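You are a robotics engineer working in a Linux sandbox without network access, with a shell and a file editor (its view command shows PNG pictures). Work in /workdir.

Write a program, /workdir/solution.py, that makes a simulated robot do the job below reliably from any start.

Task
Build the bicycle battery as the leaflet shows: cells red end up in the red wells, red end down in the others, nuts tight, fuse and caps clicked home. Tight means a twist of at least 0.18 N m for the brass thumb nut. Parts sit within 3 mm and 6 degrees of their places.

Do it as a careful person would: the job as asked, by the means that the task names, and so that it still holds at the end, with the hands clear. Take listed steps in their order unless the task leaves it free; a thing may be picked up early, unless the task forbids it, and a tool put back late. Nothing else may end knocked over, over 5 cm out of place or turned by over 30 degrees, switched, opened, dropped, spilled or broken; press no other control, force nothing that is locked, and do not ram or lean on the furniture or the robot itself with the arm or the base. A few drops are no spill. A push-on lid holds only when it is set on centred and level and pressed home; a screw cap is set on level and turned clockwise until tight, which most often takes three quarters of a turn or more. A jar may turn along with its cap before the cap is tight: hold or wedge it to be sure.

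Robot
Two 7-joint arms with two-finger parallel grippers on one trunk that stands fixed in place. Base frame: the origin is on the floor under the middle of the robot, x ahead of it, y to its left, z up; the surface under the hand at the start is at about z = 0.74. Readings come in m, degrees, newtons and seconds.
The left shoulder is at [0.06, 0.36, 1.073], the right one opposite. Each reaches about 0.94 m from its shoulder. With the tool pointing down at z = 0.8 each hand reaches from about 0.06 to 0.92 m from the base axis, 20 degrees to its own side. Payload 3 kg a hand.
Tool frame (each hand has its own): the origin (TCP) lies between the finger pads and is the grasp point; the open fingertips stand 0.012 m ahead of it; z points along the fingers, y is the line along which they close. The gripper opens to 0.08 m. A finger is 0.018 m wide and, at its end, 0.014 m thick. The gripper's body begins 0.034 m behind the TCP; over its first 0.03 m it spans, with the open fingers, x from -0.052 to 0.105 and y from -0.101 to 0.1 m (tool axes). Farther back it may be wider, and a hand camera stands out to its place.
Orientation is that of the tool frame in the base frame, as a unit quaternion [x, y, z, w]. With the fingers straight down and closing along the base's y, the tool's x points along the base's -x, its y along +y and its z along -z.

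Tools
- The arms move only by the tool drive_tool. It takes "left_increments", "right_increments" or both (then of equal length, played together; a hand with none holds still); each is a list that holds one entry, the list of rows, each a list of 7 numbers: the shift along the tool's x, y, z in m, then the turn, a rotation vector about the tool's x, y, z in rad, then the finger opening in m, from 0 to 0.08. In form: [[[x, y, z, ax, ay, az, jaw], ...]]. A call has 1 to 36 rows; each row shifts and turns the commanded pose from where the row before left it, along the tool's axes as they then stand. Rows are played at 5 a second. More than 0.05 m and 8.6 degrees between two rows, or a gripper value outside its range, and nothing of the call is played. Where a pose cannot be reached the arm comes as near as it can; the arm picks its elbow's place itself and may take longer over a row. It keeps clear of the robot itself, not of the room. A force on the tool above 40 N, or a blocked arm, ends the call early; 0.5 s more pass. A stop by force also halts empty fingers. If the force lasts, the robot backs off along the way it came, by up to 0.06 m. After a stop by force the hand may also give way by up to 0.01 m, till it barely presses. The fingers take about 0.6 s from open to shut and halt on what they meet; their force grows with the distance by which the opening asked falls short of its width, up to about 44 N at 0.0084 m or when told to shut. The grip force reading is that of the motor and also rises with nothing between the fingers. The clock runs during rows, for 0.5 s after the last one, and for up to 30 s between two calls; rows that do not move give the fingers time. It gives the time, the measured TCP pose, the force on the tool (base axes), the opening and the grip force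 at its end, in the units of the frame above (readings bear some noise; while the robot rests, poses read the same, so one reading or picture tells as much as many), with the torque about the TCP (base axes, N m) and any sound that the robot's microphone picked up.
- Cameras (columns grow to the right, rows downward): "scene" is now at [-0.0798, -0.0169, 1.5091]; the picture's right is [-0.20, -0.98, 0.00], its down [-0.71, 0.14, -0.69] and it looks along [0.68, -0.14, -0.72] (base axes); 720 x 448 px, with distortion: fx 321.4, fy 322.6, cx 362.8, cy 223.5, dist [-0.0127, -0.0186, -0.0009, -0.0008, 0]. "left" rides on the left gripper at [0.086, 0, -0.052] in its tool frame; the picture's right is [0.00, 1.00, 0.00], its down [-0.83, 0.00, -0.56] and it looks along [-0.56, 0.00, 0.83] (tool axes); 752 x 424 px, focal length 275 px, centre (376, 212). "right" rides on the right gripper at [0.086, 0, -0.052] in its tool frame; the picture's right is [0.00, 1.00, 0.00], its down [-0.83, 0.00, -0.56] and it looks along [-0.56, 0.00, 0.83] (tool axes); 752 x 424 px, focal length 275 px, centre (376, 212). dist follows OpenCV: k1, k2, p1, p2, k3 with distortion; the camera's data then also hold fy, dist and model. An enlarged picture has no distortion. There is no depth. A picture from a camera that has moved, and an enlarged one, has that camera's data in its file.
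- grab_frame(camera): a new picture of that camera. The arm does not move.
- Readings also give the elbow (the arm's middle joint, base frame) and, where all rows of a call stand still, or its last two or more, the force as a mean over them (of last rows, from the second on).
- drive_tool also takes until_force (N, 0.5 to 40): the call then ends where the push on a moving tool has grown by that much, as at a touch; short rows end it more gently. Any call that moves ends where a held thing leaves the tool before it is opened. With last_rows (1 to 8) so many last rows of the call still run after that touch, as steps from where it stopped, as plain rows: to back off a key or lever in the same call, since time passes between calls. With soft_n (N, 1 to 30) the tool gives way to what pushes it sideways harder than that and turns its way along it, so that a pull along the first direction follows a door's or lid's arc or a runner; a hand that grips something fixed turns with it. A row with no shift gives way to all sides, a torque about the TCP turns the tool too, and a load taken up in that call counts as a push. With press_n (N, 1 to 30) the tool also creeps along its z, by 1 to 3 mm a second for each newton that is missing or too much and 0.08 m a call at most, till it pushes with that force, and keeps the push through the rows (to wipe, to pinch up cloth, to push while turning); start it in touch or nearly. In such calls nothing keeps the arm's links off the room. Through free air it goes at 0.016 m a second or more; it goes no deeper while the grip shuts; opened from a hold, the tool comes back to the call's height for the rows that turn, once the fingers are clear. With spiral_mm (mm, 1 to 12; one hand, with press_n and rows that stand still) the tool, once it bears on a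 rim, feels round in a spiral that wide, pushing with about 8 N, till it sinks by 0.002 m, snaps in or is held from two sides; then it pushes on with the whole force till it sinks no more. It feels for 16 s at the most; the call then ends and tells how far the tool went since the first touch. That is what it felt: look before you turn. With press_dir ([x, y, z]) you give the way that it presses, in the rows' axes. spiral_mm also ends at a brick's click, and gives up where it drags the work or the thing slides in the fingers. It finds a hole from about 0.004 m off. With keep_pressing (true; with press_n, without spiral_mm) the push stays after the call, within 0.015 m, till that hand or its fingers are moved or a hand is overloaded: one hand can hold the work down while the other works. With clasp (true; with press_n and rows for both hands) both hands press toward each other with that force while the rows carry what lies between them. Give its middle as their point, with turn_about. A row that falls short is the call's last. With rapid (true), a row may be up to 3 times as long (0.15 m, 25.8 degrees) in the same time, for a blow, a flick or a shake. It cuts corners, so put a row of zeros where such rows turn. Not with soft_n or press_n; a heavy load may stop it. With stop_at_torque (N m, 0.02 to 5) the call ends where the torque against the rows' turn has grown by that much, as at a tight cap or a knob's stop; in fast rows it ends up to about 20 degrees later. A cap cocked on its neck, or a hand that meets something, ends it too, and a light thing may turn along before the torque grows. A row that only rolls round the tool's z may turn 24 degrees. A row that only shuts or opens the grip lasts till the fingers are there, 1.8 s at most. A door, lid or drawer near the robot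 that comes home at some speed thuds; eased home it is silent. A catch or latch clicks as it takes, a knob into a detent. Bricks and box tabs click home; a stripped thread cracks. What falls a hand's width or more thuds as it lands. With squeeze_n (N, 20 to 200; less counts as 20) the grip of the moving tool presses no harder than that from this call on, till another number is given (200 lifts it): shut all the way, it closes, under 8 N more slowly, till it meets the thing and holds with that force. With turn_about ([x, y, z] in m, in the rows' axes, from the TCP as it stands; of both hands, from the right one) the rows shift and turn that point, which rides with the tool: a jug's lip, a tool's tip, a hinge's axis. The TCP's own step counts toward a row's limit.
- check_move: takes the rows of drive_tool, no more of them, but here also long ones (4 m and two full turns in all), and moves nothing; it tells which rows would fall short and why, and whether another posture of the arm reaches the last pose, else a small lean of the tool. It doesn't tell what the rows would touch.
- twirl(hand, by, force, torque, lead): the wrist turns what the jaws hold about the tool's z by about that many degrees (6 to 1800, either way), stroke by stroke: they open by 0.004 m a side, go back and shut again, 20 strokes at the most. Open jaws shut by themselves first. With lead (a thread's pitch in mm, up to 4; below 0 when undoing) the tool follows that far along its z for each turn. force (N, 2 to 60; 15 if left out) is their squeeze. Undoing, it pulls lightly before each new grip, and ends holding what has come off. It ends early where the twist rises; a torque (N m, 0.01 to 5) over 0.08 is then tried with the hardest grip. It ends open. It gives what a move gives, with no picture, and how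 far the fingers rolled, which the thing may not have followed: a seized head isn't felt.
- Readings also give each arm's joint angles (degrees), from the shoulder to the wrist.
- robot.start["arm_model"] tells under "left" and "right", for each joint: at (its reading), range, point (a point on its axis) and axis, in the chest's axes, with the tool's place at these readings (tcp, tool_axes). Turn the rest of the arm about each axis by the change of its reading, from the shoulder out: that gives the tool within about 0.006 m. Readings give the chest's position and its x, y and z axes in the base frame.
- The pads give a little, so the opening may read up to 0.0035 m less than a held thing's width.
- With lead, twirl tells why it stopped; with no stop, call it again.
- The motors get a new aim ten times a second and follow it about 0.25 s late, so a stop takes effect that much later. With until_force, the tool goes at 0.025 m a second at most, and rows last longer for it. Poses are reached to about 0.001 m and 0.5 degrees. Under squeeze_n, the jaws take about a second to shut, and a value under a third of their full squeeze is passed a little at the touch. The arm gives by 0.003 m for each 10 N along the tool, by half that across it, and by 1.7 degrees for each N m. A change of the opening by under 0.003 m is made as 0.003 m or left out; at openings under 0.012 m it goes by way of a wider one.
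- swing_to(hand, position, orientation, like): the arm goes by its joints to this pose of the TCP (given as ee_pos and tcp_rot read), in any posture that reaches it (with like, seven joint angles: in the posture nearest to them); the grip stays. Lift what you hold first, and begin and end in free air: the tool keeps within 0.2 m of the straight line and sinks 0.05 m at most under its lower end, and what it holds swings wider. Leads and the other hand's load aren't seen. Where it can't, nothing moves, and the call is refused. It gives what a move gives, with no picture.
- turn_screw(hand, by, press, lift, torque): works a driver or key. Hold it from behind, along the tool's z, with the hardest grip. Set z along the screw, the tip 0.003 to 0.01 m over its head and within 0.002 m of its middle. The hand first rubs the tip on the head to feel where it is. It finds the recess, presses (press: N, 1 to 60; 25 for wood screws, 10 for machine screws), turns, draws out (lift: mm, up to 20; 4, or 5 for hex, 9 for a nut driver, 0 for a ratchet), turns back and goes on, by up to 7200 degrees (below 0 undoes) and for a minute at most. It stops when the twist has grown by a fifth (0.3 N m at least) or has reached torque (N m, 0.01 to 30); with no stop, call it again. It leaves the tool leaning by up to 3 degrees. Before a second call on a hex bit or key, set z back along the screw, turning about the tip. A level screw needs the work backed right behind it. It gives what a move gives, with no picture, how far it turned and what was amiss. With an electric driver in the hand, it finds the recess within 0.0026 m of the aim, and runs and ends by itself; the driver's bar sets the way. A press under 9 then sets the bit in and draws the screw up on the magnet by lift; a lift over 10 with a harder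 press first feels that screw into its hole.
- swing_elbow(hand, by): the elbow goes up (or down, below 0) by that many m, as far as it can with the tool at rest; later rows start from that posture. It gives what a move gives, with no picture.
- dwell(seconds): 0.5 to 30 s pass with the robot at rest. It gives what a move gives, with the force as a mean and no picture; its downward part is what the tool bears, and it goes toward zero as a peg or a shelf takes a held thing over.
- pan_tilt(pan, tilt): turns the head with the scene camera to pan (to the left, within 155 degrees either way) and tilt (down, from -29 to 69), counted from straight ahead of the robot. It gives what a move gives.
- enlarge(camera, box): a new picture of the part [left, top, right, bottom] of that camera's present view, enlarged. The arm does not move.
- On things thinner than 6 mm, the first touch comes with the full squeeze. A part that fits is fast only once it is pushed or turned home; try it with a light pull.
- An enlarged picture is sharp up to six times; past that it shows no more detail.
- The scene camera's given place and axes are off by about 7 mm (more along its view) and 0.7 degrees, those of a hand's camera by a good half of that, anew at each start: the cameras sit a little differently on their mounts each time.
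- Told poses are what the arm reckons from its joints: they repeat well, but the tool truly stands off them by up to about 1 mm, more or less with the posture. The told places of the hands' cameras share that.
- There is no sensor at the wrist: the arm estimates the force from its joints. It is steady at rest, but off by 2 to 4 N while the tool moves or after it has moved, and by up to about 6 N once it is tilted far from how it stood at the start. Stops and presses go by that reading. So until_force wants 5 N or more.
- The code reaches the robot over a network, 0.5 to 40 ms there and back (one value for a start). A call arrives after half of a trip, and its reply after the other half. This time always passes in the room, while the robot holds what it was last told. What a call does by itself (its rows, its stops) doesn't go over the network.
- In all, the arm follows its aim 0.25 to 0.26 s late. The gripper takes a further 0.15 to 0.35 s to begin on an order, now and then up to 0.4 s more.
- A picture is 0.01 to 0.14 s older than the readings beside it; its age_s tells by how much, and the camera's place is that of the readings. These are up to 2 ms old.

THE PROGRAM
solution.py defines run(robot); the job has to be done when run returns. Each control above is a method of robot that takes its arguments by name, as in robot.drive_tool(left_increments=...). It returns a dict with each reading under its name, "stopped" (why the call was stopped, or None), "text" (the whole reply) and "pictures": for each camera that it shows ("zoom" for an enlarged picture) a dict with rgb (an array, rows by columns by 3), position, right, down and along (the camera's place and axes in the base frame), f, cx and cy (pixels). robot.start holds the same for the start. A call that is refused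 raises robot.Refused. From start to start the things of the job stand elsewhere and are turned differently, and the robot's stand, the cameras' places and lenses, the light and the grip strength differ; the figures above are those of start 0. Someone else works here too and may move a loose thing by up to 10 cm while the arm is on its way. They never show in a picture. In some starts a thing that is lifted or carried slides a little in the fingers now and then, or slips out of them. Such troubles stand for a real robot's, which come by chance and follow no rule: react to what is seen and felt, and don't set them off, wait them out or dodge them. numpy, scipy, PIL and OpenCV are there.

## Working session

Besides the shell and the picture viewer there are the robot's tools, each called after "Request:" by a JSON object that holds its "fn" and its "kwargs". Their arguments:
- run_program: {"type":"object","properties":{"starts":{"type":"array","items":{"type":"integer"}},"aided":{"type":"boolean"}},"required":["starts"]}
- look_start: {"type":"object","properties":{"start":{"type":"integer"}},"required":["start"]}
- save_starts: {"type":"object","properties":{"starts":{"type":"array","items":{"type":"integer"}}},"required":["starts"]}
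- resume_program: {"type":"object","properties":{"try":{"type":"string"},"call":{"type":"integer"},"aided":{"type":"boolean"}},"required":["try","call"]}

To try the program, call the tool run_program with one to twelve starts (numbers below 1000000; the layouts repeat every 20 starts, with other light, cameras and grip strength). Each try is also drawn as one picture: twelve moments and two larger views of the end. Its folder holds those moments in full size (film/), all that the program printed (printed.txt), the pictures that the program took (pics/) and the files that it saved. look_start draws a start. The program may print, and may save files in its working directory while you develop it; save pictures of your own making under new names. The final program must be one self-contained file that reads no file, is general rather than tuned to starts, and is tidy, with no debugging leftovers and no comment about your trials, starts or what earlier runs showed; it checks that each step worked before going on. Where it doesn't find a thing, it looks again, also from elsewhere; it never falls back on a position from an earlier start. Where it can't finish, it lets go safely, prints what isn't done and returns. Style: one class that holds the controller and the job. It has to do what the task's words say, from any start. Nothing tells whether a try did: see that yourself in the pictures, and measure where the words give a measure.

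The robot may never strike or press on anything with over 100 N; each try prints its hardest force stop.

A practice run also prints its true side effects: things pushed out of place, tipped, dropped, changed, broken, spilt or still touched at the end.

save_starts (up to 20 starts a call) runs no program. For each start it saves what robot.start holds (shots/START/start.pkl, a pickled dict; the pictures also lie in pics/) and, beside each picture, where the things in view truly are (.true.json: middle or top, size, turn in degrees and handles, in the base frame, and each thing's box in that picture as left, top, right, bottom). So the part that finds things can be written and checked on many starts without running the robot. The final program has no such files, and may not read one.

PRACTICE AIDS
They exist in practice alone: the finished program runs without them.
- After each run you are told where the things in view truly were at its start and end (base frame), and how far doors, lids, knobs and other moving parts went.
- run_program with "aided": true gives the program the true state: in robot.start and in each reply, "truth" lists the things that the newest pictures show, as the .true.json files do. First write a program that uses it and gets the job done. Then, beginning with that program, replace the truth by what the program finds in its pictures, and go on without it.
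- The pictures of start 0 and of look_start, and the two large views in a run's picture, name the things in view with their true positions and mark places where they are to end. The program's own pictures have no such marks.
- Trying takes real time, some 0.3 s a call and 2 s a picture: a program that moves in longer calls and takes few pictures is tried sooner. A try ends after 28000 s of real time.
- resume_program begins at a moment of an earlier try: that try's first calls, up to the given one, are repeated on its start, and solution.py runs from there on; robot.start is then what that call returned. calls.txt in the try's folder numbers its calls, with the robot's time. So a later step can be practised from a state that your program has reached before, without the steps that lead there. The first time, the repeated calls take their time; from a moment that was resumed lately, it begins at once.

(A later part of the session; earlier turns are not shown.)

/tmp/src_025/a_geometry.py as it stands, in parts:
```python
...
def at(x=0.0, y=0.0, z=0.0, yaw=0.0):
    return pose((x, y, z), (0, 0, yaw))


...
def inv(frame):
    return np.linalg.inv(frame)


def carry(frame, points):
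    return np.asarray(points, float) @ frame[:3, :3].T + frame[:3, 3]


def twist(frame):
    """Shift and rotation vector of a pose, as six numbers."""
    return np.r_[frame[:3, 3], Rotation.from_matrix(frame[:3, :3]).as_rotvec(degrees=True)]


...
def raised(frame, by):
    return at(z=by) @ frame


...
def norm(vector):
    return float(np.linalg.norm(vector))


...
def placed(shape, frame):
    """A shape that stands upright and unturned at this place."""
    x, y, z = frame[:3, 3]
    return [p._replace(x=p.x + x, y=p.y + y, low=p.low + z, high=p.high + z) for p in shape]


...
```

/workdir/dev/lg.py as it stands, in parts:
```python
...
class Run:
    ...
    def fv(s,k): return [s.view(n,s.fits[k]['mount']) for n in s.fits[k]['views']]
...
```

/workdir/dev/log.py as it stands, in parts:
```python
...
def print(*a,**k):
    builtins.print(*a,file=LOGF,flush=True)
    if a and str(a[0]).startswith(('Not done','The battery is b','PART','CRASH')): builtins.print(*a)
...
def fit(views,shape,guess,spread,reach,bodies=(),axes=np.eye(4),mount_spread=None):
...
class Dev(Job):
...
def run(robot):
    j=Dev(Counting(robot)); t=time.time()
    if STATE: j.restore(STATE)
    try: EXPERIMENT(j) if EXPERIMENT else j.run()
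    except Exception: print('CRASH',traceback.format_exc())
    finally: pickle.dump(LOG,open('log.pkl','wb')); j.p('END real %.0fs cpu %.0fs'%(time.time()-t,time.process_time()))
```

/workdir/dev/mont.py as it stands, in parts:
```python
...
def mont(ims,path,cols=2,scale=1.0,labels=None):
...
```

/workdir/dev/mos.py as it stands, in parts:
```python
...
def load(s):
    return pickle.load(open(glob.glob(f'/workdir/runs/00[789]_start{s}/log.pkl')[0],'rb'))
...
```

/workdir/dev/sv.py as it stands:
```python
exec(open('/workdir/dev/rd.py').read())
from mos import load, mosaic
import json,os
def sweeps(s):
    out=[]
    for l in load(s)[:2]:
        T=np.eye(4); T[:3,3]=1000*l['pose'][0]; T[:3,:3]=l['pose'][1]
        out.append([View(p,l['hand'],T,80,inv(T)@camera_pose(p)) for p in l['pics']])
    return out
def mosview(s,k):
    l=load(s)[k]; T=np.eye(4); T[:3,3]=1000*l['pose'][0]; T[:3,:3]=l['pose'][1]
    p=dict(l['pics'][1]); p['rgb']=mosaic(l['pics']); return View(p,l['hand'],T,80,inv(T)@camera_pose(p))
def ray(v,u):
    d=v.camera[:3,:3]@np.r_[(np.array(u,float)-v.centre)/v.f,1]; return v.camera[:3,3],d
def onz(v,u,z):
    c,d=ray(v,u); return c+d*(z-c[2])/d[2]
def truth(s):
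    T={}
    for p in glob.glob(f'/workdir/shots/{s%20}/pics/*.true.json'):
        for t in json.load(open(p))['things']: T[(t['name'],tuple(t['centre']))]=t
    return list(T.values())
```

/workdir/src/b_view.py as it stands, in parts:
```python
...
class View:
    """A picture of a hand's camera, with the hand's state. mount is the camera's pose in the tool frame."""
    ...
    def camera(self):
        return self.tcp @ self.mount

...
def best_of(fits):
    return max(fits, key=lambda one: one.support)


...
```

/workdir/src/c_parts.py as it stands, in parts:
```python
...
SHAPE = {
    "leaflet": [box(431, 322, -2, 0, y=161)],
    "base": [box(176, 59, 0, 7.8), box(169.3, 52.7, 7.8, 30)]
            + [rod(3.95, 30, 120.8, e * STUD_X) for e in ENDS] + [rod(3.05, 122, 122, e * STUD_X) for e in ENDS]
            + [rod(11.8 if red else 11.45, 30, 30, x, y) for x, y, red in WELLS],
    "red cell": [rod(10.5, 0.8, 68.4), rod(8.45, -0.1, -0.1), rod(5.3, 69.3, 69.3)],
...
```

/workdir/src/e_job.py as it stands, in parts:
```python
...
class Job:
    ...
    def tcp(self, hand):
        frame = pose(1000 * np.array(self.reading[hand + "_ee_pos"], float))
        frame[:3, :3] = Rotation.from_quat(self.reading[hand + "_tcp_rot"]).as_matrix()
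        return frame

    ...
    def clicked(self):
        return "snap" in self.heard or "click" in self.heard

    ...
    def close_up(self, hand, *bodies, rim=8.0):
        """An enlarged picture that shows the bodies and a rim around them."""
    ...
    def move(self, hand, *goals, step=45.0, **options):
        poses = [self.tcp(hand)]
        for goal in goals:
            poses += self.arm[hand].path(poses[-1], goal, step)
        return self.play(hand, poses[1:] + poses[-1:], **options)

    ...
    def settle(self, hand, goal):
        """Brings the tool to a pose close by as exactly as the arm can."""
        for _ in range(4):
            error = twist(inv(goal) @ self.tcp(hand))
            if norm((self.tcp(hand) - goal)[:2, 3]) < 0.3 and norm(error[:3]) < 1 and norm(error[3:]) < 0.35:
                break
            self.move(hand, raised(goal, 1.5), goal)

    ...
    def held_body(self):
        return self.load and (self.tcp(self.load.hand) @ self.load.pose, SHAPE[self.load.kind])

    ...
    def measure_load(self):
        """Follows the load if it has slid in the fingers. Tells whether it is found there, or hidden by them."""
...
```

```bash
cd /workdir && cat > dev/x_slot.py <<'EOF'

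class Done(Exception): pass
def scan(s,way):
    hand=s.load.hand; socket=placed(SHAPE["board"][1:3], at(z=-9.4))
    def aim():
        s.move(hand, raised(way.tool, 9.6), step=5); s.measure_load()
        view = s.close_up(hand, (way.frame, socket), rim=10)
        found = fit([view], socket, way.frame, (1, 0.5, 0.5, 0.05, 0.05, 0.1), 1.5, [s.held_body()], way.frame)
        return at(*(found.pose - way.frame)[:2, 3]) @ way.frame
    print('tool x in seat frame',(inv(way.frame)@way.tool)[:3,0])
    for along,acrosses in ((0,(-2,-1.5,-1,-.5,0,.5,1,1.5,2)),(.5,(-1,-.5,0,.5,1)),(-.5,(-1,-.5,0,.5,1)),(1,(-.5,0,.5)),(-1,(-.5,0,.5))):
        seat=aim()
        for across in acrosses:
            tool=seat@at(along,across)@inv(s.load.pose)
            s.settle(hand, raised(tool, 9)); a=(inv(seat)@s.held_body()[0])[:3,3]
            s.move(hand, raised(tool,-3), step=1, until_force=6)
            b=twist(inv(seat)@s.held_body()[0])
            print('SCAN',along,across,'from',a,'to',b)
            s.close_up(hand,(seat,socket),rim=10)
            s.move(hand, raised(s.tcp(hand),9-b[2]), step=3)
    raise Done()
Dev.plug_in=scan
def EXPERIMENT(j):
    try: j.run()
    except Done: pass
EOF
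python3 dev/lg.py 046_start135 state 378 && ./mk dev/log.py /tmp/state.py dev/x_slot.py
```

```text
(no output)
```

Request:
{"fn": "resume_program", "kwargs": {"try": "046_start135", "call": 378}}

```text
start 135: the program ran to its end; ended at 792 s after 180 calls; force stops 0; side effects: bp fuse is still touched; picture: runs/047_start135/film.png
truly, at the start (base frame, m): 
truly, at the end (base frame, m): battery base middle [0.674, 0.043, 0.801], turned 155.0 degrees; lithium cell middle [0.646, 0.042, 0.783], turned -74.0 degrees; lithium cell middle [0.713, 0.01, 0.783], turned -148.0 degrees; lithium cell middle [0.725, 0.033, 0.783], turned 152.0 degrees; lithium cell middle [0.624, 0.052, 0.783], turned -149.0 degrees; lithium cell middle [0.691, 0.021, 0.783], turned -42.0 degrees; lithium cell middle [0.657, 0.065, 0.783], turned -118.0 degrees; lithium cell middle [0.679, 0.054, 0.783], turned -77.0 degrees; lithium cell middle [0.669, 0.031, 0.783], turned -103.0 degrees; lithium cell middle [0.634, 0.075, 0.783], turned -73.0 degrees; lithium cell middle [0.702, 0.043, 0.783], turned -103.0 degrees; cell holder middle [0.674, 0.043, 0.812], turned 155.0 degrees; contact board middle [0.674, 0.043, 0.826], turned -25.0 degrees; battery cover middle [0.77, -0.299, 0.797], turned 111.0 degrees; spacer tube middle [0.607, 0.074, 0.788], turned -88.0 degrees; blade fuse middle [0.672, 0.04, 0.85], turned -25.0 degrees
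```

```bash
cd /workdir && grep -E "SCAN|scan v|aim v|measure_load|tool x|CRASH|snap" runs/047*/log.txt | cut -c1-150
```

```text
      fit#28 measure_load v3 s=0.86 n=111 d=[-0.54  0.23 -0.04] r=[ 0.    0.03 -0.02]
tool x in seat frame [ 0.01 -1.   -0.09]
      fit#33 measure_load v6 s=0.82 n=111 d=[-0.05 -0.03 -0.02] r=[ 0.01  0.06 -0.02]
      fit#34 aim v7 s=0.94 n=143 d=[-0.26 -0.12  0.02] r=[ 0.    0.   -0.01]
SCAN 0 -2 from [-0.36 -3.06  9.58] to [ 0.18 -1.84 -2.34 -0.17 -0.29 -0.08]
SCAN 0 -1.5 from [ 0.06 -1.35  9.26] to [-0.02 -1.41  3.99  0.21 -0.12 -0.08]
SCAN 0 -1 from [-0.3  -0.95  8.89] to [-0.1  -0.82  4.09  0.23  0.11  0.35]
SCAN 0 -0.5 from [ 0.01 -0.69  9.36] to [ 0.45 -0.34  4.09  0.23  0.11  0.35]
SCAN 0 0 from [ 0.01 -0.6   9.46] to [ 0.09  0.43  4.16 -0.08  0.06 -0.07]
SCAN 0 0.5 from [-0.1   0.35  8.66] to [-0.34  0.58  3.86 -0.08  0.03  0.5 ]
SCAN 0 1 from [-0.57  0.93  9.28] to [ 0.02  0.82  3.84 -0.44  0.15 -0.06]
SCAN 0 1.5 from [0.02 2.31 9.77] to [-0.42  1.74  4.16 -0.09  0.06  0.03]
SCAN 0 2 from [0.16 2.26 9.17] to [ 0.64  1.35  3.96 -0.09  0.06  0.03]
      fit#35 measure_load v17 s=0.90 n=111 d=[-0.02  0.05  0.14] r=[-0.02  0.06 -0.02]
      fit#36 aim v18 s=0.78 n=141 d=[-0.06  0.31  0.39] r=[ 0. -0.  0.]
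SCAN 0.5 -1 from [ 0.62 -1.14  9.01] to [ 0.87 -0.83  3.9  -0.1   0.12  0.01]
SCAN 0.5 -0.5 from [ 1.07 -0.07  9.5 ] to [-0.09 -0.37  4.33  0.16 -0.32 -0.11]
SCAN 0.5 0 from [ 1.1  -0.61  9.2 ] to [ 0.65  0.41  4.13  0.16 -0.32 -0.11]
SCAN 0.5 0.5 from [0.46 0.24 9.81] to [ 0.83  0.85  4.31 -0.04  0.21  0.01]
SCAN 0.5 1 from [0.58 1.62 9.21] to [ 0.67  1.66  3.11 -0.04  0.21  0.01]
      fit#37 measure_load v24 s=0.64 n=111 d=[-0.02  0.08  0.1 ] r=[-0.01 -0.01  0.  ]
      fit#38 measure_load v24 s=0.77 n=111 d=[ 0.72  1.65 -0.45] r=[ 1.96  0.09 -0.03]
      fit#39 measure_load v24 s=0.76 n=111 d=[ 1.97  4.39 -0.51] r=[6.86 0.04 0.03]
      fit#40 measure_load v24 s=0.84 n=110 d=[-1.45 -3.05  0.9 ] r=[ 0.68 -0.16  0.1 ]
      fit#41 aim v25 s=0.18 n=154 d=[0.39 0.15 0.64] r=[-0. -0.  0.]
SCAN -0.5 -1 from [-0.7  -0.84  8.34] to [-0.56  0.02  4.55  0.41  0.1  -0.04]
SCAN -0.5 -0.5 from [-0.95  0.07  9.75] to [-0.63  0.03  4.25 -0.01  0.09 -0.3 ]
SCAN -0.5 0 from [-0.67 -0.3   8.75] to [-0.53  0.1   4.45 -0.04  0.25  0.21]
SCAN -0.5 0.5 from [-0.48  1.06  9.44] to [-0.27  0.83  4.24 -0.32  0.02  0.06]
SCAN -0.5 1 from [-0.44  1.01  9.45] to [-0.41  0.47  4.25 -0.01  0.1   0.12]
      fit#42 measure_load v31 s=0.62 n=110 d=[-0.01  0.02 -0.  ] r=[ 0.01  0.02 -0.01]
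      fit#43 measure_load v31 s=0.85 n=106 d=[0.36 0.76 0.04] r=[ 2.57 -0.02  0.03]
      fit#44 aim v32 s=0.21 n=153 d=[0.14 0.07 0.59] r=[-0. -0. -0.]
SCAN 1 -0.5 from [ 0.46 -0.43  8.54] to [ 0.07  0.43  4.34  0.11  0.27 -0.03]
SCAN 1 0 from [ 0.79 -0.63  9.34] to [ 0.78  0.22  4.44 -0.23 -0.06 -0.02]
SCAN 1 0.5 from [0.83 0.62 8.64] to [ 1.59  0.6   4.14 -0.23 -0.05  0.14]
      fit#45 measure_load v36 s=0.49 n=105 d=[-0.05 -0.04 -0.12] r=[ 0.04  0.03 -0.02]
      fit#46 measure_load v36 s=0.77 n=101 d=[ 1.47  3.4  -1.39] r=[ 3.13 -0.    0.04]
      fit#47 measure_load v36 s=0.54 n=109 d=[-0.15 -0.21  0.7 ] r=[ 1.25  0.   -0.01]
      fit#48 measure_load v36 s=0.70 n=101 d=[ 0.41  1.13 -1.77] r=[-2.24 -0.06  0.06]
      fit#49 measure_load v36 s=0.55 n=109 d=[0.99 2.08 1.  ] r=[ 8.56 -0.04  0.05]
      fit#50 measure_load v36 s=0.40 n=95 d=[ 1.61  3.29 -3.22] r=[ 0.43 -0.02  0.03]
      fit#51 measure_load v36 s=0.31 n=106 d=[0.16 0.74 0.78] r=[-0.87  0.08 -0.07]
      fit#52 measure_load v36 s=0.25 n=110 d=[1.22 3.   0.42] r=[ 1.08  0.05 -0.04]
      fit#53 measure_load v36 s=0.35 n=102 d=[-0.38 -0.61  0.64] r=[ 0.2   0.01 -0.02]
      fit#54 measure_load v36 s=0.18 n=119 d=[0.85 2.11 1.07] r=[-0.29  0.09 -0.02]
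      fit#55 measure_load v36 s=0.40 n=94 d=[-0.6  -0.94  0.43] r=[ 0.31  0.06 -0.07]
      fit#56 aim v37 s=0.24 n=154 d=[-0.84  0.02 -0.38] r=[-0.  0. -0.]
SCAN -1 -0.5 from [-1.3  -0.68  8.79] to [-0.97 -0.19  2.89 -0.06  0.2   0.13]
SCAN -1 0 from [-1.06 -0.24  8.99] to [-0.91 -0.03  2.9   0.2  -0.24  0.16]
SCAN -1 0.5 from [-1.12  0.65  8.8 ] to [-0.46  1.15  2.79  0.07 -0.03 -0.11]
```

```bash
cd /workdir && python3 dev/lg.py 047 v7 v8 v9 v12 v16 v23 v24 v26 v40; grep -E "play c3(9[0-9])|play c40" runs/047*/log.txt | cut -c1-260 | head -8
```

```text
      play c393 lower right ok=True {'until_force': 10} z=862.3 err=[-0.37 -0.59 -0.41] rot=[-0.13 -0.13  0.06] F=[-0.2, -2.1, -1.2] T=[0.24, -0.18, -0.18] jaw=18.2/28N None
      play c402 scan right ok=True {'until_force': 6} z=849.8 err=[0.14 0.19 0.67] rot=[0.3  0.17 0.06] F=[0.3, -2.9, 2.4] T=[0.27, 0.01, -0.09] jaw=18.2/28N None
      play c409 scan right ok=False {'until_force': 6} z=856.1 err=[-0.07  0.04  6.97] rot=[ 0.13 -0.2   0.06] F=[0.2, -0.6, -0.6] T=[-0.12, -0.08, 0.1] jaw=18.2/28N stopped in row 11 (right hand): the force on the tool changed by as much as was asked; the
```

View /workdir/v/a.png

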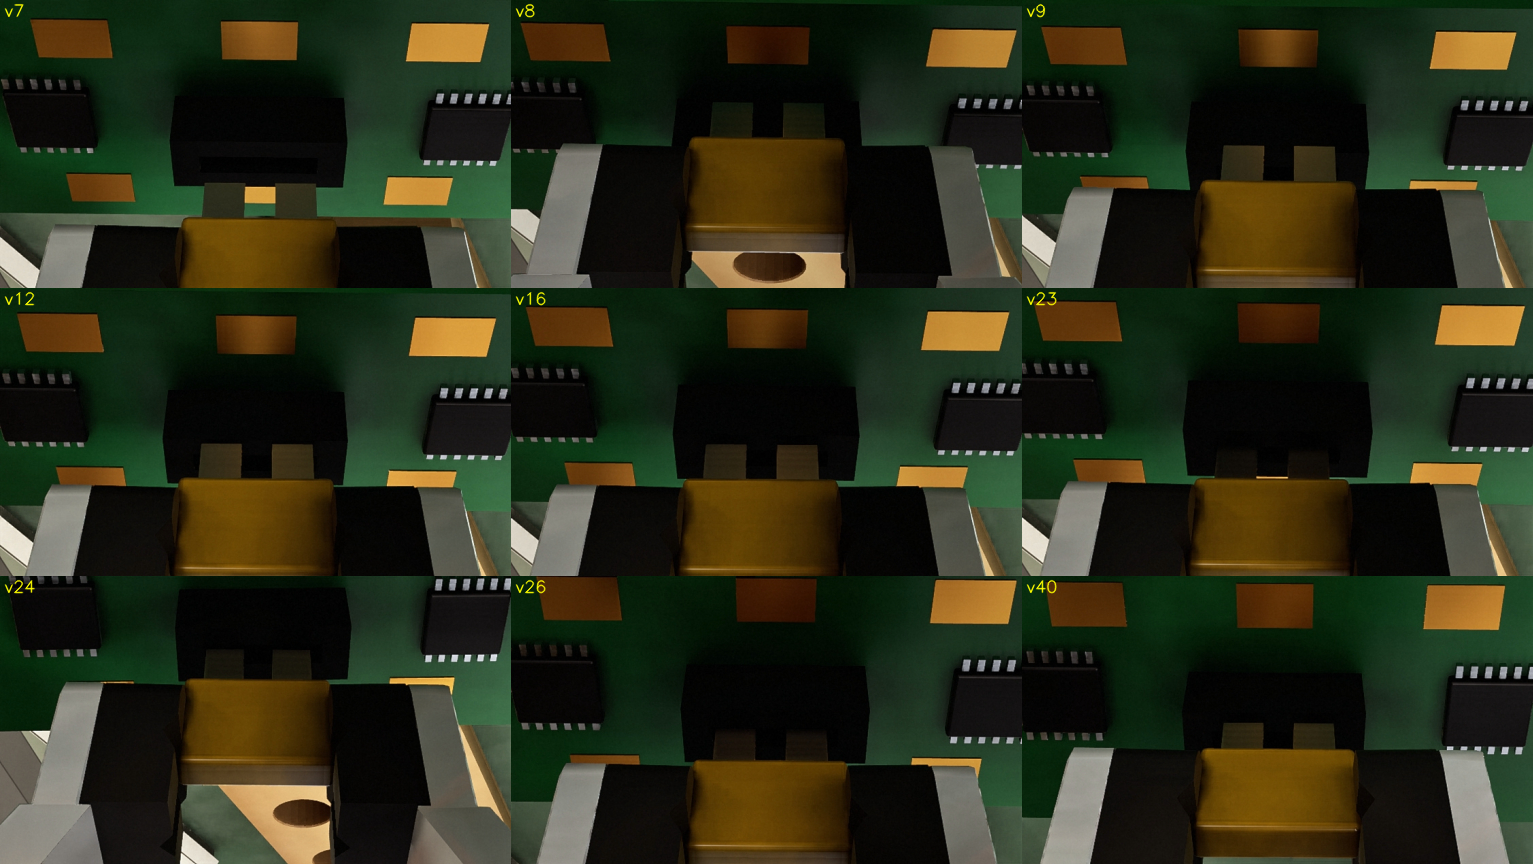

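```bash
cd /workdir && ./mk && python3 - <<'EOF'
import json,glob
t=json.load(open('/workdir/shots/0/pics/000_scene.true.json'))
print([x for x in t['things'] if 'fuse' in x['name']])
EOF
cat > /tmp/t.py <<'EOF'
import sys; sys.argv=['x']; exec(open('/workdir/dev/lg.py').read())
import re
np.set_printoptions(precision=2,suppress=True,linewidth=200)
out=[]
for d in sorted(glob.glob('/workdir/runs/04[267]_start*')):
    name=d.split('/')[-1]; R=Run(name); txt=open(d+'/log.txt').read()
    ks=[k for k,f in enumerate(R.fits) if f['tag'] in('plug_in','aim')]
    if not ks: continue
    k=ks[0]; ms=[m for m in range(k) if R.fits[m]['tag']=='measure_load' and len(R.fits[m]['shape'])==3 and abs(R.fits[m]['shape'][0].half_x-9.45)<.01]
    v0=R.fits[ms[-1]]['views']; ms=[m for m in ms if R.fits[m]['views']==v0]
    m=max(ms,key=lambda m:R.fits[m]['support']+.1*(m==ms[0])); f=R.fits[m]; v=R.fv(m)[0]
    held=inv(v.tcp)@f['pose']
    out.append((name,v,f['pose'],f['bodies'],R.fv(k)[0],held,[float(x) for x in re.findall(r'plug_in.*?err=\[\s*\S+\s+\S+\s+([\d.]+)',txt)]))
pickle.dump([(n,v.__dict__,p,w.__dict__,h,s) for n,v,p,b,w,h,s in out],open('/tmp/fz.pkl','wb'))
for name,v,p,b,w,held,stops in out:
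    ray=carry(p,(0,0,3))-v.camera[:3,3]; ray/=norm(ray)
    res=[]
    for shape in (SHAPE['fuse'],SHAPE['fuse'][1:]):
        best=best_of(fit([v],shape,at(*ray*s)@p,(3,.5,3,1,3,1),.6,[(at(*ray*s)@p,SHAPE['fuse'][:1])]*(len(shape)==2),v.tcp) for s in (-4,-2,0,2,4))
        res.append(f"{best.support:.2f} n{best.count} tip {carry(inv(p)@best.pose,(0,0,0))} rx {twist(inv(p)@best.pose)[3]:.1f}")
    print(name[4:],'ray',(p[:3,:3].T@ray),res,np.array(stops)-16)
EOF
python3 /tmp/t.py
```

```text
[]
start123 ray [-0.    1.    0.09] ['0.93 n161 tip [-0.02  1.66  0.24] rx 3.7', '0.96 n112 tip [-0.01  1.14  0.19] rx 0.4'] [1.16]
start126 ray [ 0.04  0.75 -0.66] ['0.82 n111 tip [ 0.01  0.23 -0.95] rx -3.0', '0.91 n66 tip [-0.01 -0.22 -0.55] rx -0.2'] [3.7 2.8 3.7]
start127 ray [-0.02  1.    0.09] ['0.99 n160 tip [-0.01  0.93  0.12] rx 5.6', '0.97 n112 tip [ 0.01 -0.09  0.05] rx 0.8'] [2.57]
start128 ray [0.   1.   0.09] ['0.94 n161 tip [0.01 0.95 0.15] rx 4.3', '0.92 n112 tip [-0.04 -0.87  0.02] rx 0.8'] [3.81 1.71]
start129 ray [0.03 1.   0.07] ['0.99 n160 tip [0.01 1.05 0.25] rx 5.3', '1.00 n112 tip [-0.03 -0.3   0.1 ] rx 1.1'] [4.79 3.19]
start130 ray [-0.01  1.    0.1 ] ['0.95 n151 tip [-0.01  2.11  0.14] rx 1.4', '0.99 n94 tip [0.02 0.56 0.08] rx 1.2'] [1.06]
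start131 ray [-0.02  0.79 -0.61] ['0.99 n111 tip [-0.05  1.43 -1.16] rx -1.2', '1.00 n62 tip [-0.01 -0.9   0.7 ] rx -0.1'] [1.15]
start132 ray [0.03 0.99 0.1 ] ['0.99 n150 tip [0.03 1.01 0.12] rx 2.0', '1.00 n112 tip [0.   0.22 0.08] rx 0.8'] [4.61 4.01 2.91]
start133 ray [0.   1.   0.05] ['1.00 n160 tip [0.   1.15 0.06] rx 3.9', '1.00 n112 tip [-0.    0.62  0.05] rx -0.2'] [5.59 2.99]
start134 ray [ 0.78  0.01 -0.63] ['0.97 n40 tip [ 0.63  0.03 -0.85] rx 0.0', '1.00 n25 tip [ 2.6   0.06 -2.45] rx 0.1'] [2.65]
start135 ray [ 0.01  0.78 -0.63] ['0.85 n109 tip [ 0.   -0.41  0.08] rx -1.3', '0.98 n62 tip [-0.02 -1.05  0.61] rx -0.1'] [2.22 4.79 4.89 4.59 4.39 4.69]
start136 ray [-0.01  1.    0.08] ['0.96 n160 tip [-0.01  0.08  0.06] rx 5.1', '0.98 n112 tip [-0.   -0.54 -0.01] rx 0.6'] [4.26 4.26 3.16]
start137 ray [-0.03  1.    0.07] ['0.99 n159 tip [0.   0.79 0.05] rx 5.0', '1.00 n112 tip [0.01 0.27 0.01] rx 0.7'] [2.63]
start138 ray [-0.02  0.81 -0.59] ['0.91 n110 tip [-0.04  0.7  -0.55] rx -0.7', '1.00 n62 tip [ 0.   -0.99  0.75] rx -0.2'] [4.91 4.71 4.41 4.21 4.21]
start139 ray [0.03 1.   0.07] ['0.99 n159 tip [0.01 0.8  0.15] rx 5.0', '0.98 n112 tip [0.01 0.06 0.09] rx 0.8'] [3.61]
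start140 ray [0.03 1.   0.04] ['0.94 n159 tip [-0.01  0.21  0.04] rx 3.6', '0.92 n112 tip [-0.01 -0.67 -0.  ] rx -0.0'] [4.62 3.02]
start141 ray [-0.03  1.    0.08] ['0.98 n162 tip [-0.04  1.16  0.16] rx 3.8', '0.97 n112 tip [-0.01  0.4   0.12] rx 1.2'] [4.34 1.94]
start142 ray [0.01 1.   0.05] ['0.99 n161 tip [0.03 1.67 0.15] rx 3.9', '1.00 n112 tip [0.   0.17 0.06] rx 0.5'] [2.08]
start144 ray [-0.01  0.99  0.14] ['0.95 n151 tip [0.   1.07 0.14] rx 1.6', '1.00 n84 tip [ 0.01 -0.13  0.03] rx 0.4'] [3.85 3.75 3.75 1.75]
start145 ray [ 0.    0.82 -0.57] ['0.92 n110 tip [-0.03  0.67 -0.55] rx -0.9', '1.00 n62 tip [-0.03 -0.87  0.58] rx -0.1'] [4.29 4.09 4.39 2.69]
start146 ray [-0.02  0.81 -0.58] ['0.86 n111 tip [-0.09  1.58 -1.3 ] rx -1.7', '0.87 n62 tip [-0.01 -0.18  0.03] rx 0.1'] [4.52 3.72 2.62]
start135 ray [ 0.01  0.83 -0.56] ['0.87 n110 tip [-0.12 -2.16  1.5 ] rx 3.0', '1.00 n62 tip [-0.13 -3.13  2.16] rx 0.0'] []
```

```bash
cd /workdir && cat > /tmp/t.py <<'EOF'
import sys; sys.argv=['x']; exec(open('/workdir/dev/lg.py').read())
np.set_printoptions(precision=2,suppress=True,linewidth=200)
ims=[]
for name,vd,p,wd,held,stops in pickle.load(open('/tmp/fz.pkl','rb')):
    res=[]
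    for d in (vd,wd):
        v=View.__new__(View); v.__dict__.update(d); p=v.tcp@held
        ray=p[:3,3]-v.camera[:3,3]; ray/=norm(ray); sh=SHAPE['fuse']
        fs=[fit([v],sh[1:],at(*ray*s)@p,(3,.5,3,1,3,1),.6,[(at(*ray*s)@p,sh[:1])],v.tcp) for s in (-4,-2,0,2,4)]
        best=best_of(fs)
        res.append(f"{best.support:.2f} n{best.count} f{v.f:.0f} tip {carry(inv(p)@best.pose,(0,0,0))} all {np.array([carry(inv(p)@f.pose,(0,0,0))[1] for f in fs])}")
    print(name[9:],res,np.array(stops)[:3]-16)
    if name[-3:] in('133','141','144','146','126','123'): ims.append(np.uint8(255*(v.rgb/255)**.6))
mont(ims,'/workdir/v/a.png',cols=2,scale=1)
EOF
python3 /tmp/t.py
```

```text
123 ['0.96 n112 f1041 tip [-0.02  0.74  0.17] all [0.74 0.97 1.14 1.3  1.48]', '1.00 n112 f1254 tip [0.03 0.41 0.17] all [0.07 0.46 0.41 0.57 0.71]'] [1.16]
126 ['0.94 n64 f1210 tip [ 0.    0.06 -0.81] all [-0.42 -0.22 -0.08  0.06  0.62]', '0.97 n66 f1254 tip [-0.   -0.26 -0.56] all [-0.66 -0.45 -0.26 -0.08  0.14]'] [3.7 2.8 3.7]
127 ['0.97 n112 f1005 tip [ 0.01 -0.24  0.04] all [-0.24 -0.09  0.05  0.18  0.34]', '1.00 n112 f1254 tip [ 0.02 -0.21  0.05] all [-0.21 -0.09  0.08  0.2   0.33]'] [2.57]
128 ['0.93 n112 f1019 tip [-0.05 -1.39 -0.01] all [-1.39 -0.68 -0.81 -0.18  0.03]', '0.98 n112 f1254 tip [-0.   -0.89  0.03] all [-1.16 -0.89 -0.67 -0.52 -0.3 ]'] [3.81 1.71]
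129 ['1.00 n112 f1132 tip [-0.03 -0.3   0.1 ] all [-0.8  -0.6  -0.3  -0.05  0.14]', '0.96 n112 f1254 tip [ 0.02 -0.82 -0.01] all [-1.91 -1.38 -1.08 -0.82 -0.72]'] [4.79 3.19]
130 ['0.98 n112 f1014 tip [0.01 0.25 0.08] all [0.25 0.4  0.51 0.61 0.76]', '1.00 n112 f1254 tip [0.01 0.97 0.14] all [0.97 1.   1.2  1.31 1.45]'] [1.06]
131 ['1.00 n62 f1202 tip [-0.01 -0.9   0.7 ] all [-0.9  -0.74 -0.59 -0.44 -0.15]', '1.00 n62 f1254 tip [-0.   -1.31  0.99] all [-1.31 -1.11 -0.91 -0.69 -0.39]'] [1.15]
132 ['1.00 n112 f1029 tip [0.   0.22 0.08] all [-0.11  0.06  0.22  0.34  0.47]', '1.00 n98 f1254 tip [-0.02 -0.57  0.08] all [-0.57 -0.53 -0.45 -0.31 -0.18]'] [4.61 4.01 2.91]
133 ['1.00 n112 f1155 tip [-0.    0.62  0.05] all [0.62 0.8  0.98 1.05 1.2 ]', '1.00 n112 f1254 tip [-0.   -0.14  0.08] all [-0.35 -0.14  0.04  0.25  0.41]'] [5.59 2.99]
134 ['1.00 n25 f918 tip [ 2.6   0.06 -2.46] all [-0.03 -0.01  0.01  0.03  0.06]', '1.00 n27 f1132 tip [ 0.76  0.03 -0.89] all [-0.03 -0.01  0.02  0.03  0.05]'] [2.65]
135 ['0.98 n62 f1166 tip [-0.02 -1.05  0.61] all [-1.05 -0.91 -0.77 -0.28 -0.63]', '1.00 n62 f1254 tip [-0.03 -1.21  0.73] all [-1.21 -1.03 -0.87 -0.31 -0.14]'] [2.22 4.79 4.89]
136 ['0.98 n112 f1130 tip [-0.   -0.56 -0.01] all [-0.56 -0.2  -0.03  0.17  0.43]', '0.98 n112 f1254 tip [0.01 0.62 0.04] all [-0.14  0.16  0.48  0.62  0.93]'] [4.26 4.26 3.16]
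137 ['1.00 n112 f1155 tip [0.01 0.27 0.01] all [0.14 0.27 0.42 0.59 0.73]', '0.99 n112 f1254 tip [0.01 0.06 0.02] all [0.06 0.21 0.36 0.51 0.67]'] [2.63]
138 ['1.00 n62 f1202 tip [ 0.   -0.99  0.75] all [-0.99 -0.81 -0.64 -0.47 -0.3 ]', '1.00 n62 f1254 tip [ 0.   -0.87  0.73] all [-0.87 -0.66 -0.47 -0.34 -0.07]'] [4.91 4.71 4.41]
139 ['0.98 n112 f1111 tip [ 0.01 -0.07  0.08] all [-0.07  0.06  0.2   0.31  0.46]', '1.00 n112 f1254 tip [ 0.01 -0.07 -0.  ] all [-0.07  0.11  0.25  0.43  0.51]'] [3.61]
140 ['0.92 n112 f1094 tip [-0.01 -0.67 -0.  ] all [-0.67 -0.52 -0.33 -0.06  0.08]', '0.98 n112 f1254 tip [-0.02 -0.51 -0.01] all [-0.51 -0.38 -0.23 -0.1   0.04]'] [4.62 3.02]
141 ['0.97 n112 f1189 tip [-0.01  0.4   0.12] all [-0.95 -0.65 -0.39  0.07  0.4 ]', '0.99 n112 f1254 tip [0.01 0.64 0.12] all [0.2  0.34 0.49 0.64 0.79]'] [4.34 1.94]
142 ['1.00 n112 f1111 tip [0.   0.17 0.06] all [0.17 0.37 0.55 0.71 0.93]', '1.00 n112 f1254 tip [0.03 0.24 0.03] all [0.24 0.39 0.57 0.77 0.9 ]'] [2.08]
144 ['1.00 n90 f940 tip [0.01 0.02 0.04] all [-0.29  0.02 -0.02  0.08  0.23]', '1.00 n94 f1254 tip [ 0.02 -0.07  0.04] all [-0.27 -0.07  0.12  0.23  0.32]'] [3.85 3.75 3.75]
145 ['1.00 n62 f1100 tip [-0.03 -0.72  0.48] all [-0.87 -0.72 -0.53 -0.3  -0.2 ]', '0.97 n62 f1254 tip [-0.04 -0.69  0.43] all [-0.84 -0.69 -0.53 -0.41 -0.17]'] [4.29 4.09 4.39]
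146 ['0.85 n62 f1254 tip [ 0.01 -0.67  0.4 ] all [-0.87 -0.67 -0.46 -0.23 -0.04]', '1.00 n62 f1254 tip [ 0.01 -0.41  0.18] all [-0.58 -0.41 -0.22 -0.04  0.15]'] [4.52 3.72 2.62]
135 ['1.00 n62 f1175 tip [-0.13 -3.25  2.25] all [-3.25 -3.2  -3.   -2.85 -2.64]', '1.00 n62 f1254 tip [-0.13 -3.23  2.25] all [-3.23 -3.09 -2.9  -2.68 -2.45]'] []
```

View /workdir/v/a.png

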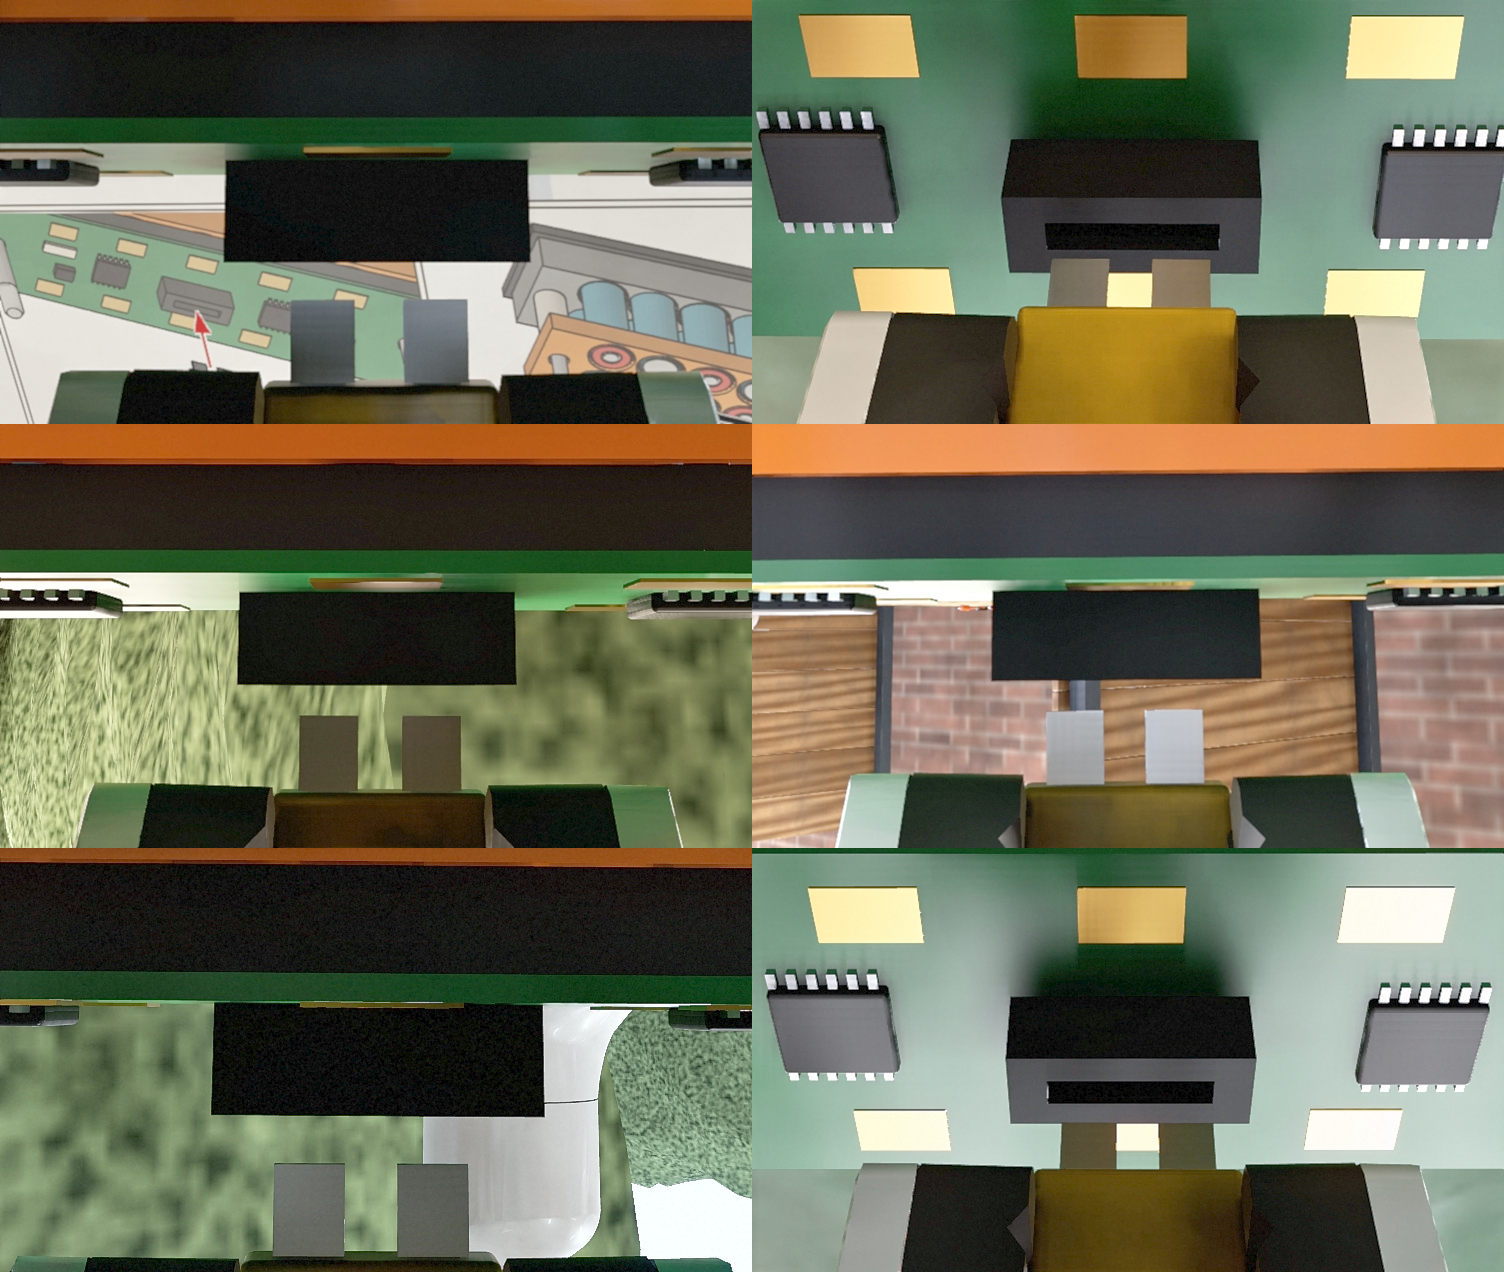

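```bash
cd /workdir && cat > dev/x_slot.py <<'EOF'

class Done(Exception): pass
def scan(s,way):
    hand=s.load.hand; socket=placed(SHAPE["board"][1:3], at(z=-9.4)); seat=way.frame
    def blades(view):
        held,sh=s.held_body(); ray=held[:3,3]-view.camera[:3,3]; ray/=norm(ray); QUIET[0]=True
        b=best_of(fit([view],sh[1:],at(*ray*d)@held,(10,.5,10,1,1,1),.6,[(at(*ray*d)@held,sh[:1])],view.tcp) for d in (-4,-2,0,2,4)); QUIET[0]=False
        print('  blades %.2f n%d'%b[1:],(inv(held)@b.pose)[:3,3])
        if b.support>.7: s.load=s.load._replace(pose=inv(view.tcp)@b.pose)
    def aim(seat):
        s.move(hand, raised(seat@inv(s.load.pose), 10), step=3)
        view = s.close_up(hand, (seat, socket), rim=12); blades(view)
        found = fit([view], socket, seat, (1, 0.5, 0.5, 0.05, 0.05, 0.1), 1.5, [s.held_body()], seat)
        return at(*(found.pose - seat)[:2, 3]) @ seat if found.support>.7 else seat
    def poke(seat,along,across,force):
        tool=at(*(seat@at(along,across)-seat@inv(s.load.pose)@s.load.pose)[:3,3])@at(*(seat-s.held_body()[0])[:3,3])@s.tcp(hand)
        s.settle(hand, raised(tool, 8.5)); a=(inv(seat)@s.held_body()[0])[:3,3]
        s.move(hand, raised(tool,-12), step=1, until_force=force)
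        b=twist(inv(seat)@s.held_body()[0]); v=s.close_up(hand,(seat,socket),rim=12)
        print('SCAN',along,across,force,'v%d'%v.n,'from',a,'to',b,s.heard)
    s.move(hand, raised(way.tool, 12), step=5); seat=aim(seat)
    print('tool x in seat frame',(inv(way.frame)@way.tool)[:3,0])
    for along,across in [(0,y) for y in (0,.5,-.5,1,-1,1.5,-1.5,2,-2,2.6,-2.6)]+[(x,0) for x in (.5,-.5,1,-1,1.5,-1.5)]:
        seat=aim(seat); poke(seat,along,across,6)
    for force in (6,9,12,15,18,21):
        seat=aim(seat); poke(seat,0,0,force)
        if s.clicked(): break
    raise Done()
Dev.plug_in=scan
def EXPERIMENT(j):
    try: j.run()
    except Done: pass
EOF
./mk dev/log.py /tmp/state.py dev/x_slot.py
```

```text
(no output)
```

Request:
{"fn": "resume_program", "kwargs": {"try": "046_start135", "call": 378}}

```text
start 135: the program ran to its end; ended at 765 s after 176 calls; force stops 0; side effects: bp fuse is still touched; picture: runs/048_start135/film.png
truly, at the start (base frame, m): 
truly, at the end (base frame, m): battery base middle [0.674, 0.043, 0.801], turned 155.0 degrees; lithium cell middle [0.646, 0.042, 0.783], turned -74.0 degrees; lithium cell middle [0.714, 0.011, 0.783], turned -148.0 degrees; lithium cell middle [0.725, 0.033, 0.783], turned 152.0 degrees; lithium cell middle [0.624, 0.053, 0.783], turned -149.0 degrees; lithium cell middle [0.691, 0.021, 0.783], turned -42.0 degrees; lithium cell middle [0.657, 0.065, 0.783], turned -118.0 degrees; lithium cell middle [0.679, 0.054, 0.783], turned -77.0 degrees; lithium cell middle [0.669, 0.031, 0.783], turned -103.0 degrees; lithium cell middle [0.634, 0.076, 0.783], turned -73.0 degrees; lithium cell middle [0.702, 0.043, 0.783], turned -103.0 degrees; cell holder middle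 [0.675, 0.043, 0.812], turned 155.0 degrees; contact board middle [0.674, 0.043, 0.826], turned -25.0 degrees; battery cover middle [0.77, -0.299, 0.797], turned 111.0 degrees; spacer tube middle [0.607, 0.075, 0.788], turned -87.0 degrees; spacer tube middle [0.742, 0.012, 0.788], turned -67.0 degrees
```

```bash
cd /workdir && grep -E "SCAN|aim v|blades|tool x|CRASH|snap" runs/048*/log.txt | sed -E 's/r=\[.*//' | cut -c1-150 | paste - - - | tr -s ' \t' ' '
```

```text
 blades 1.00 n62 [ 0.06 -3.08 2.03] fit#33 aim v6 s=0.90 n=154 d=[-0.27 -0.06 0.03] tool x in seat frame [-0.01 -0.99 -0.11]
 blades 0.98 n62 [-0. 0.02 -0.01] fit#34 aim v7 s=0.92 n=144 d=[ 0.15 -0.21 0.12] SCAN 0 0 6 v8 from [0.07 0.02 8.4 ] to [ 0.31 0.18 5.4 -0.06 0.08 -0.1 ] 
 blades 0.98 n56 [0. 0.32 0.58] fit#35 aim v9 s=0.31 n=154 d=[-0.29 -0.11 0.08] SCAN 0 0.5 6 v10 from [0.12 0.42 8.99] to [-0.06 0.34 5.89 0.07 -0.35 0.41] 
 blades 0.90 n62 [ 0.01 -0.13 0.11] fit#36 aim v11 s=0.26 n=154 d=[-0.25 -0.12 0.04] SCAN 0 -0.5 6 v12 from [-0.28 0.28 7.6 ] to [-0.23 0.41 6. 0.01 -0.51 -0.02] 
 blades 0.86 n66 [ 0. -0.1 -0.19] fit#37 aim v13 s=0.43 n=133 d=[0.13 0.18 1.05] SCAN 0 1 6 v14 from [-0.07 0.98 8.6 ] to [ 0.15 0.17 6.3 -0.19 -0.23 0.22] 
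 blades 0.85 n62 [ 0.02 0.18 -0.16] fit#38 aim v15 s=0.29 n=154 d=[-0.73 0.39 0.28] SCAN 0 -1 6 v16 from [ 0.12 -1.23 8.55] to [ 0.54 -0.7 5.45 0.25 0.14 0.11] 
 blades 0.94 n62 [ 0.01 -0.06 0.08] fit#39 aim v17 s=0.27 n=133 d=[-0.52 0.72 0.89] SCAN 0 1.5 6 v18 from [-0.29 1.57 8.92] to [-0.23 0.56 5.92 -0.21 -0.11 0.04] 
 blades 0.89 n63 [-0.01 0.08 -0.18] fit#40 aim v19 s=0.25 n=154 d=[-0.82 0.42 0.04] SCAN 0 -1.5 6 v20 from [ 0.02 -1.19 8.55] to [ 0.39 -0.85 5.65 0.62 -0.01 -0. ] 
 blades 0.98 n62 [-0.02 -0.08 -0.03] fit#41 aim v21 s=0.37 n=132 d=[-1.02 0.34 0.57] SCAN 0 2 6 v22 from [-0.26 2.05 7.59] to [ 0.32 1.99 5.99 -0.39 0.35 -0.08] 
 blades 0.91 n58 [0.02 0. 0.48] fit#42 aim v23 s=0.31 n=154 d=[-1.01 0.46 0.22] SCAN 0 -2 6 v24 from [ 0.03 -1.99 8.58] to [-0.29 -0.78 6.09 0.5 -0.08 0.04] 
 blades 0.89 n66 [-0.03 -0.14 -0.36] fit#43 aim v25 s=0.51 n=115 d=[0.04 0.73 1.15] SCAN 0 2.6 6 v26 from [-0.01 3.09 8.21] to [ 0.6 2.71 6.51 -0.45 0.33 0.35] 
 blades 0.92 n60 [0.01 0.21 0.23] fit#44 aim v27 s=0.34 n=153 d=[-0.76 0.56 0.49] SCAN 0 -2.6 6 v28 from [-0.07 -2.65 8.55] to [ 0.08 -0.95 5.26 0.17 0.11 -0.37] 
 blades 0.91 n54 [-0.04 0.34 0.64] fit#45 aim v29 s=0.25 n=154 d=[-0.09 -0.35 -0.29] SCAN 0.5 0 6 v30 from [0.28 0.06 7.8 ] to [ 0.11 0.42 6.1 0.17 0.24 -0.29] 
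 blades 0.79 n66 [ 0.01 -0.16 -0.12] fit#46 aim v31 s=0.36 n=127 d=[0.15 0.35 0.94] SCAN -0.5 0 6 v32 from [-0.23 0.11 8.36] to [-0.37 -0.06 6.06 -0.27 -0.1 -0.18] 
 blades 0.82 n62 [-0.01 -0.05 0.1 ] fit#47 aim v33 s=0.22 n=133 d=[-0.17 -0.09 0.19] SCAN 1 0 6 v34 from [0.7 0.11 8.67] to [ 0.54 0.4 6.17 -0.01 -0.19 0.09] 
 blades 0.81 n62 [-0. 0.18 -0.08] fit#48 aim v35 s=0.36 n=126 d=[0.31 0.31 1.06] SCAN -1 0 6 v36 from [-1. -0.02 8.59] to [-0.84 -0.04 5.99 -0.21 0.28 0.12] 
 blades 0.80 n66 [ 0.01 -0.19 -0.04] fit#49 aim v37 s=0.29 n=149 d=[-1.04 0.08 -0.39] SCAN 1.5 0 6 v38 from [1.32 0.31 8.14] to [ 1.86 0.34 6.34 -0.52 0.17 -0.02] 
 blades 0.83 n66 [ 0.01 0.32 -0.63] fit#50 aim v39 s=0.27 n=154 d=[-0.78 -0.04 -0.36] SCAN -1.5 0 6 v40 from [-1.72 -0.4 8.44] to [-1.39 -0.2 5.44 0.39 -0.32 -0.23] 
 blades 0.88 n58 [-0.01 -0. 0.81] fit#51 aim v41 s=0.32 n=152 d=[ 0.19 -0.28 0.19] SCAN 0 0 6 v42 from [-0.16 -0.04 8.64] to [ 0.07 0.18 6.44 -0.03 -0.14 0.31] 
 blades 0.82 n62 [-0.01 -0.04 0.14] fit#52 aim v43 s=0.42 n=129 d=[ 0.31 -0.25 0.56] SCAN 0 0 9 v44 from [0.02 0. 8.48] to [-0.02 0.09 6.48 -0.03 -0.08 -0.32] 
 blades 0.78 n63 [-0.01 -0.03 -0.04] fit#53 aim v45 s=0.45 n=128 d=[ 0.28 -0.02 0.89] SCAN 0 0 12 v46 from [0.06 0.03 8.24] to [-0.07 0.31 5.94 0.03 0.15 0.09] 
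 blades 0.77 n62 [-0. -0.04 0.11] fit#54 aim v47 s=0.33 n=144 d=[ 0.11 -0.16 -0.16] SCAN 0 0 15 v48 from [ 0.22 -0.59 8.55] to [ 0.43 0.39 3.45 0.04 0.39 -0.12] 
 blades 0.23 n66 [-0.08 -0.94 0.46] fit#55 aim v49 s=0.30 n=145 d=[-0.74 -0.08 -0.39] SCAN 0 0 18 v50 from [-0.21 -0.13 8.95] to [-0.21 0.32 3.16 0.17 0.17 -0.13] 
 blades 0.19 n62 [-0. -0.23 0.42] fit#56 aim v51 s=0.21 n=132 d=[-0.07 -0.28 -0.01] >> ['heard: snap']
SCAN 0 0 21 v52 from [-0.26 -0.31 8.65] to [ 0.39 1.9 0.06 0.24 -0.14 -0.15] heard: snap 
```

```bash
cd /workdir && cat > /tmp/t.py <<'EOF'
import sys; sys.argv=['x']; exec(open('/workdir/dev/lg.py').read())
R=Run('048'); L=[7,8,9,10,11,27,46,47,48,49,50,52]
mont([np.uint8(255*(R.view(n).rgb/255)**.55)[:,126:626] for n in L],'/workdir/v/a.png',cols=4,scale=.76,labels=[str(n) for n in L])
EOF
python3 /tmp/t.py
```

```text
(no output)
```

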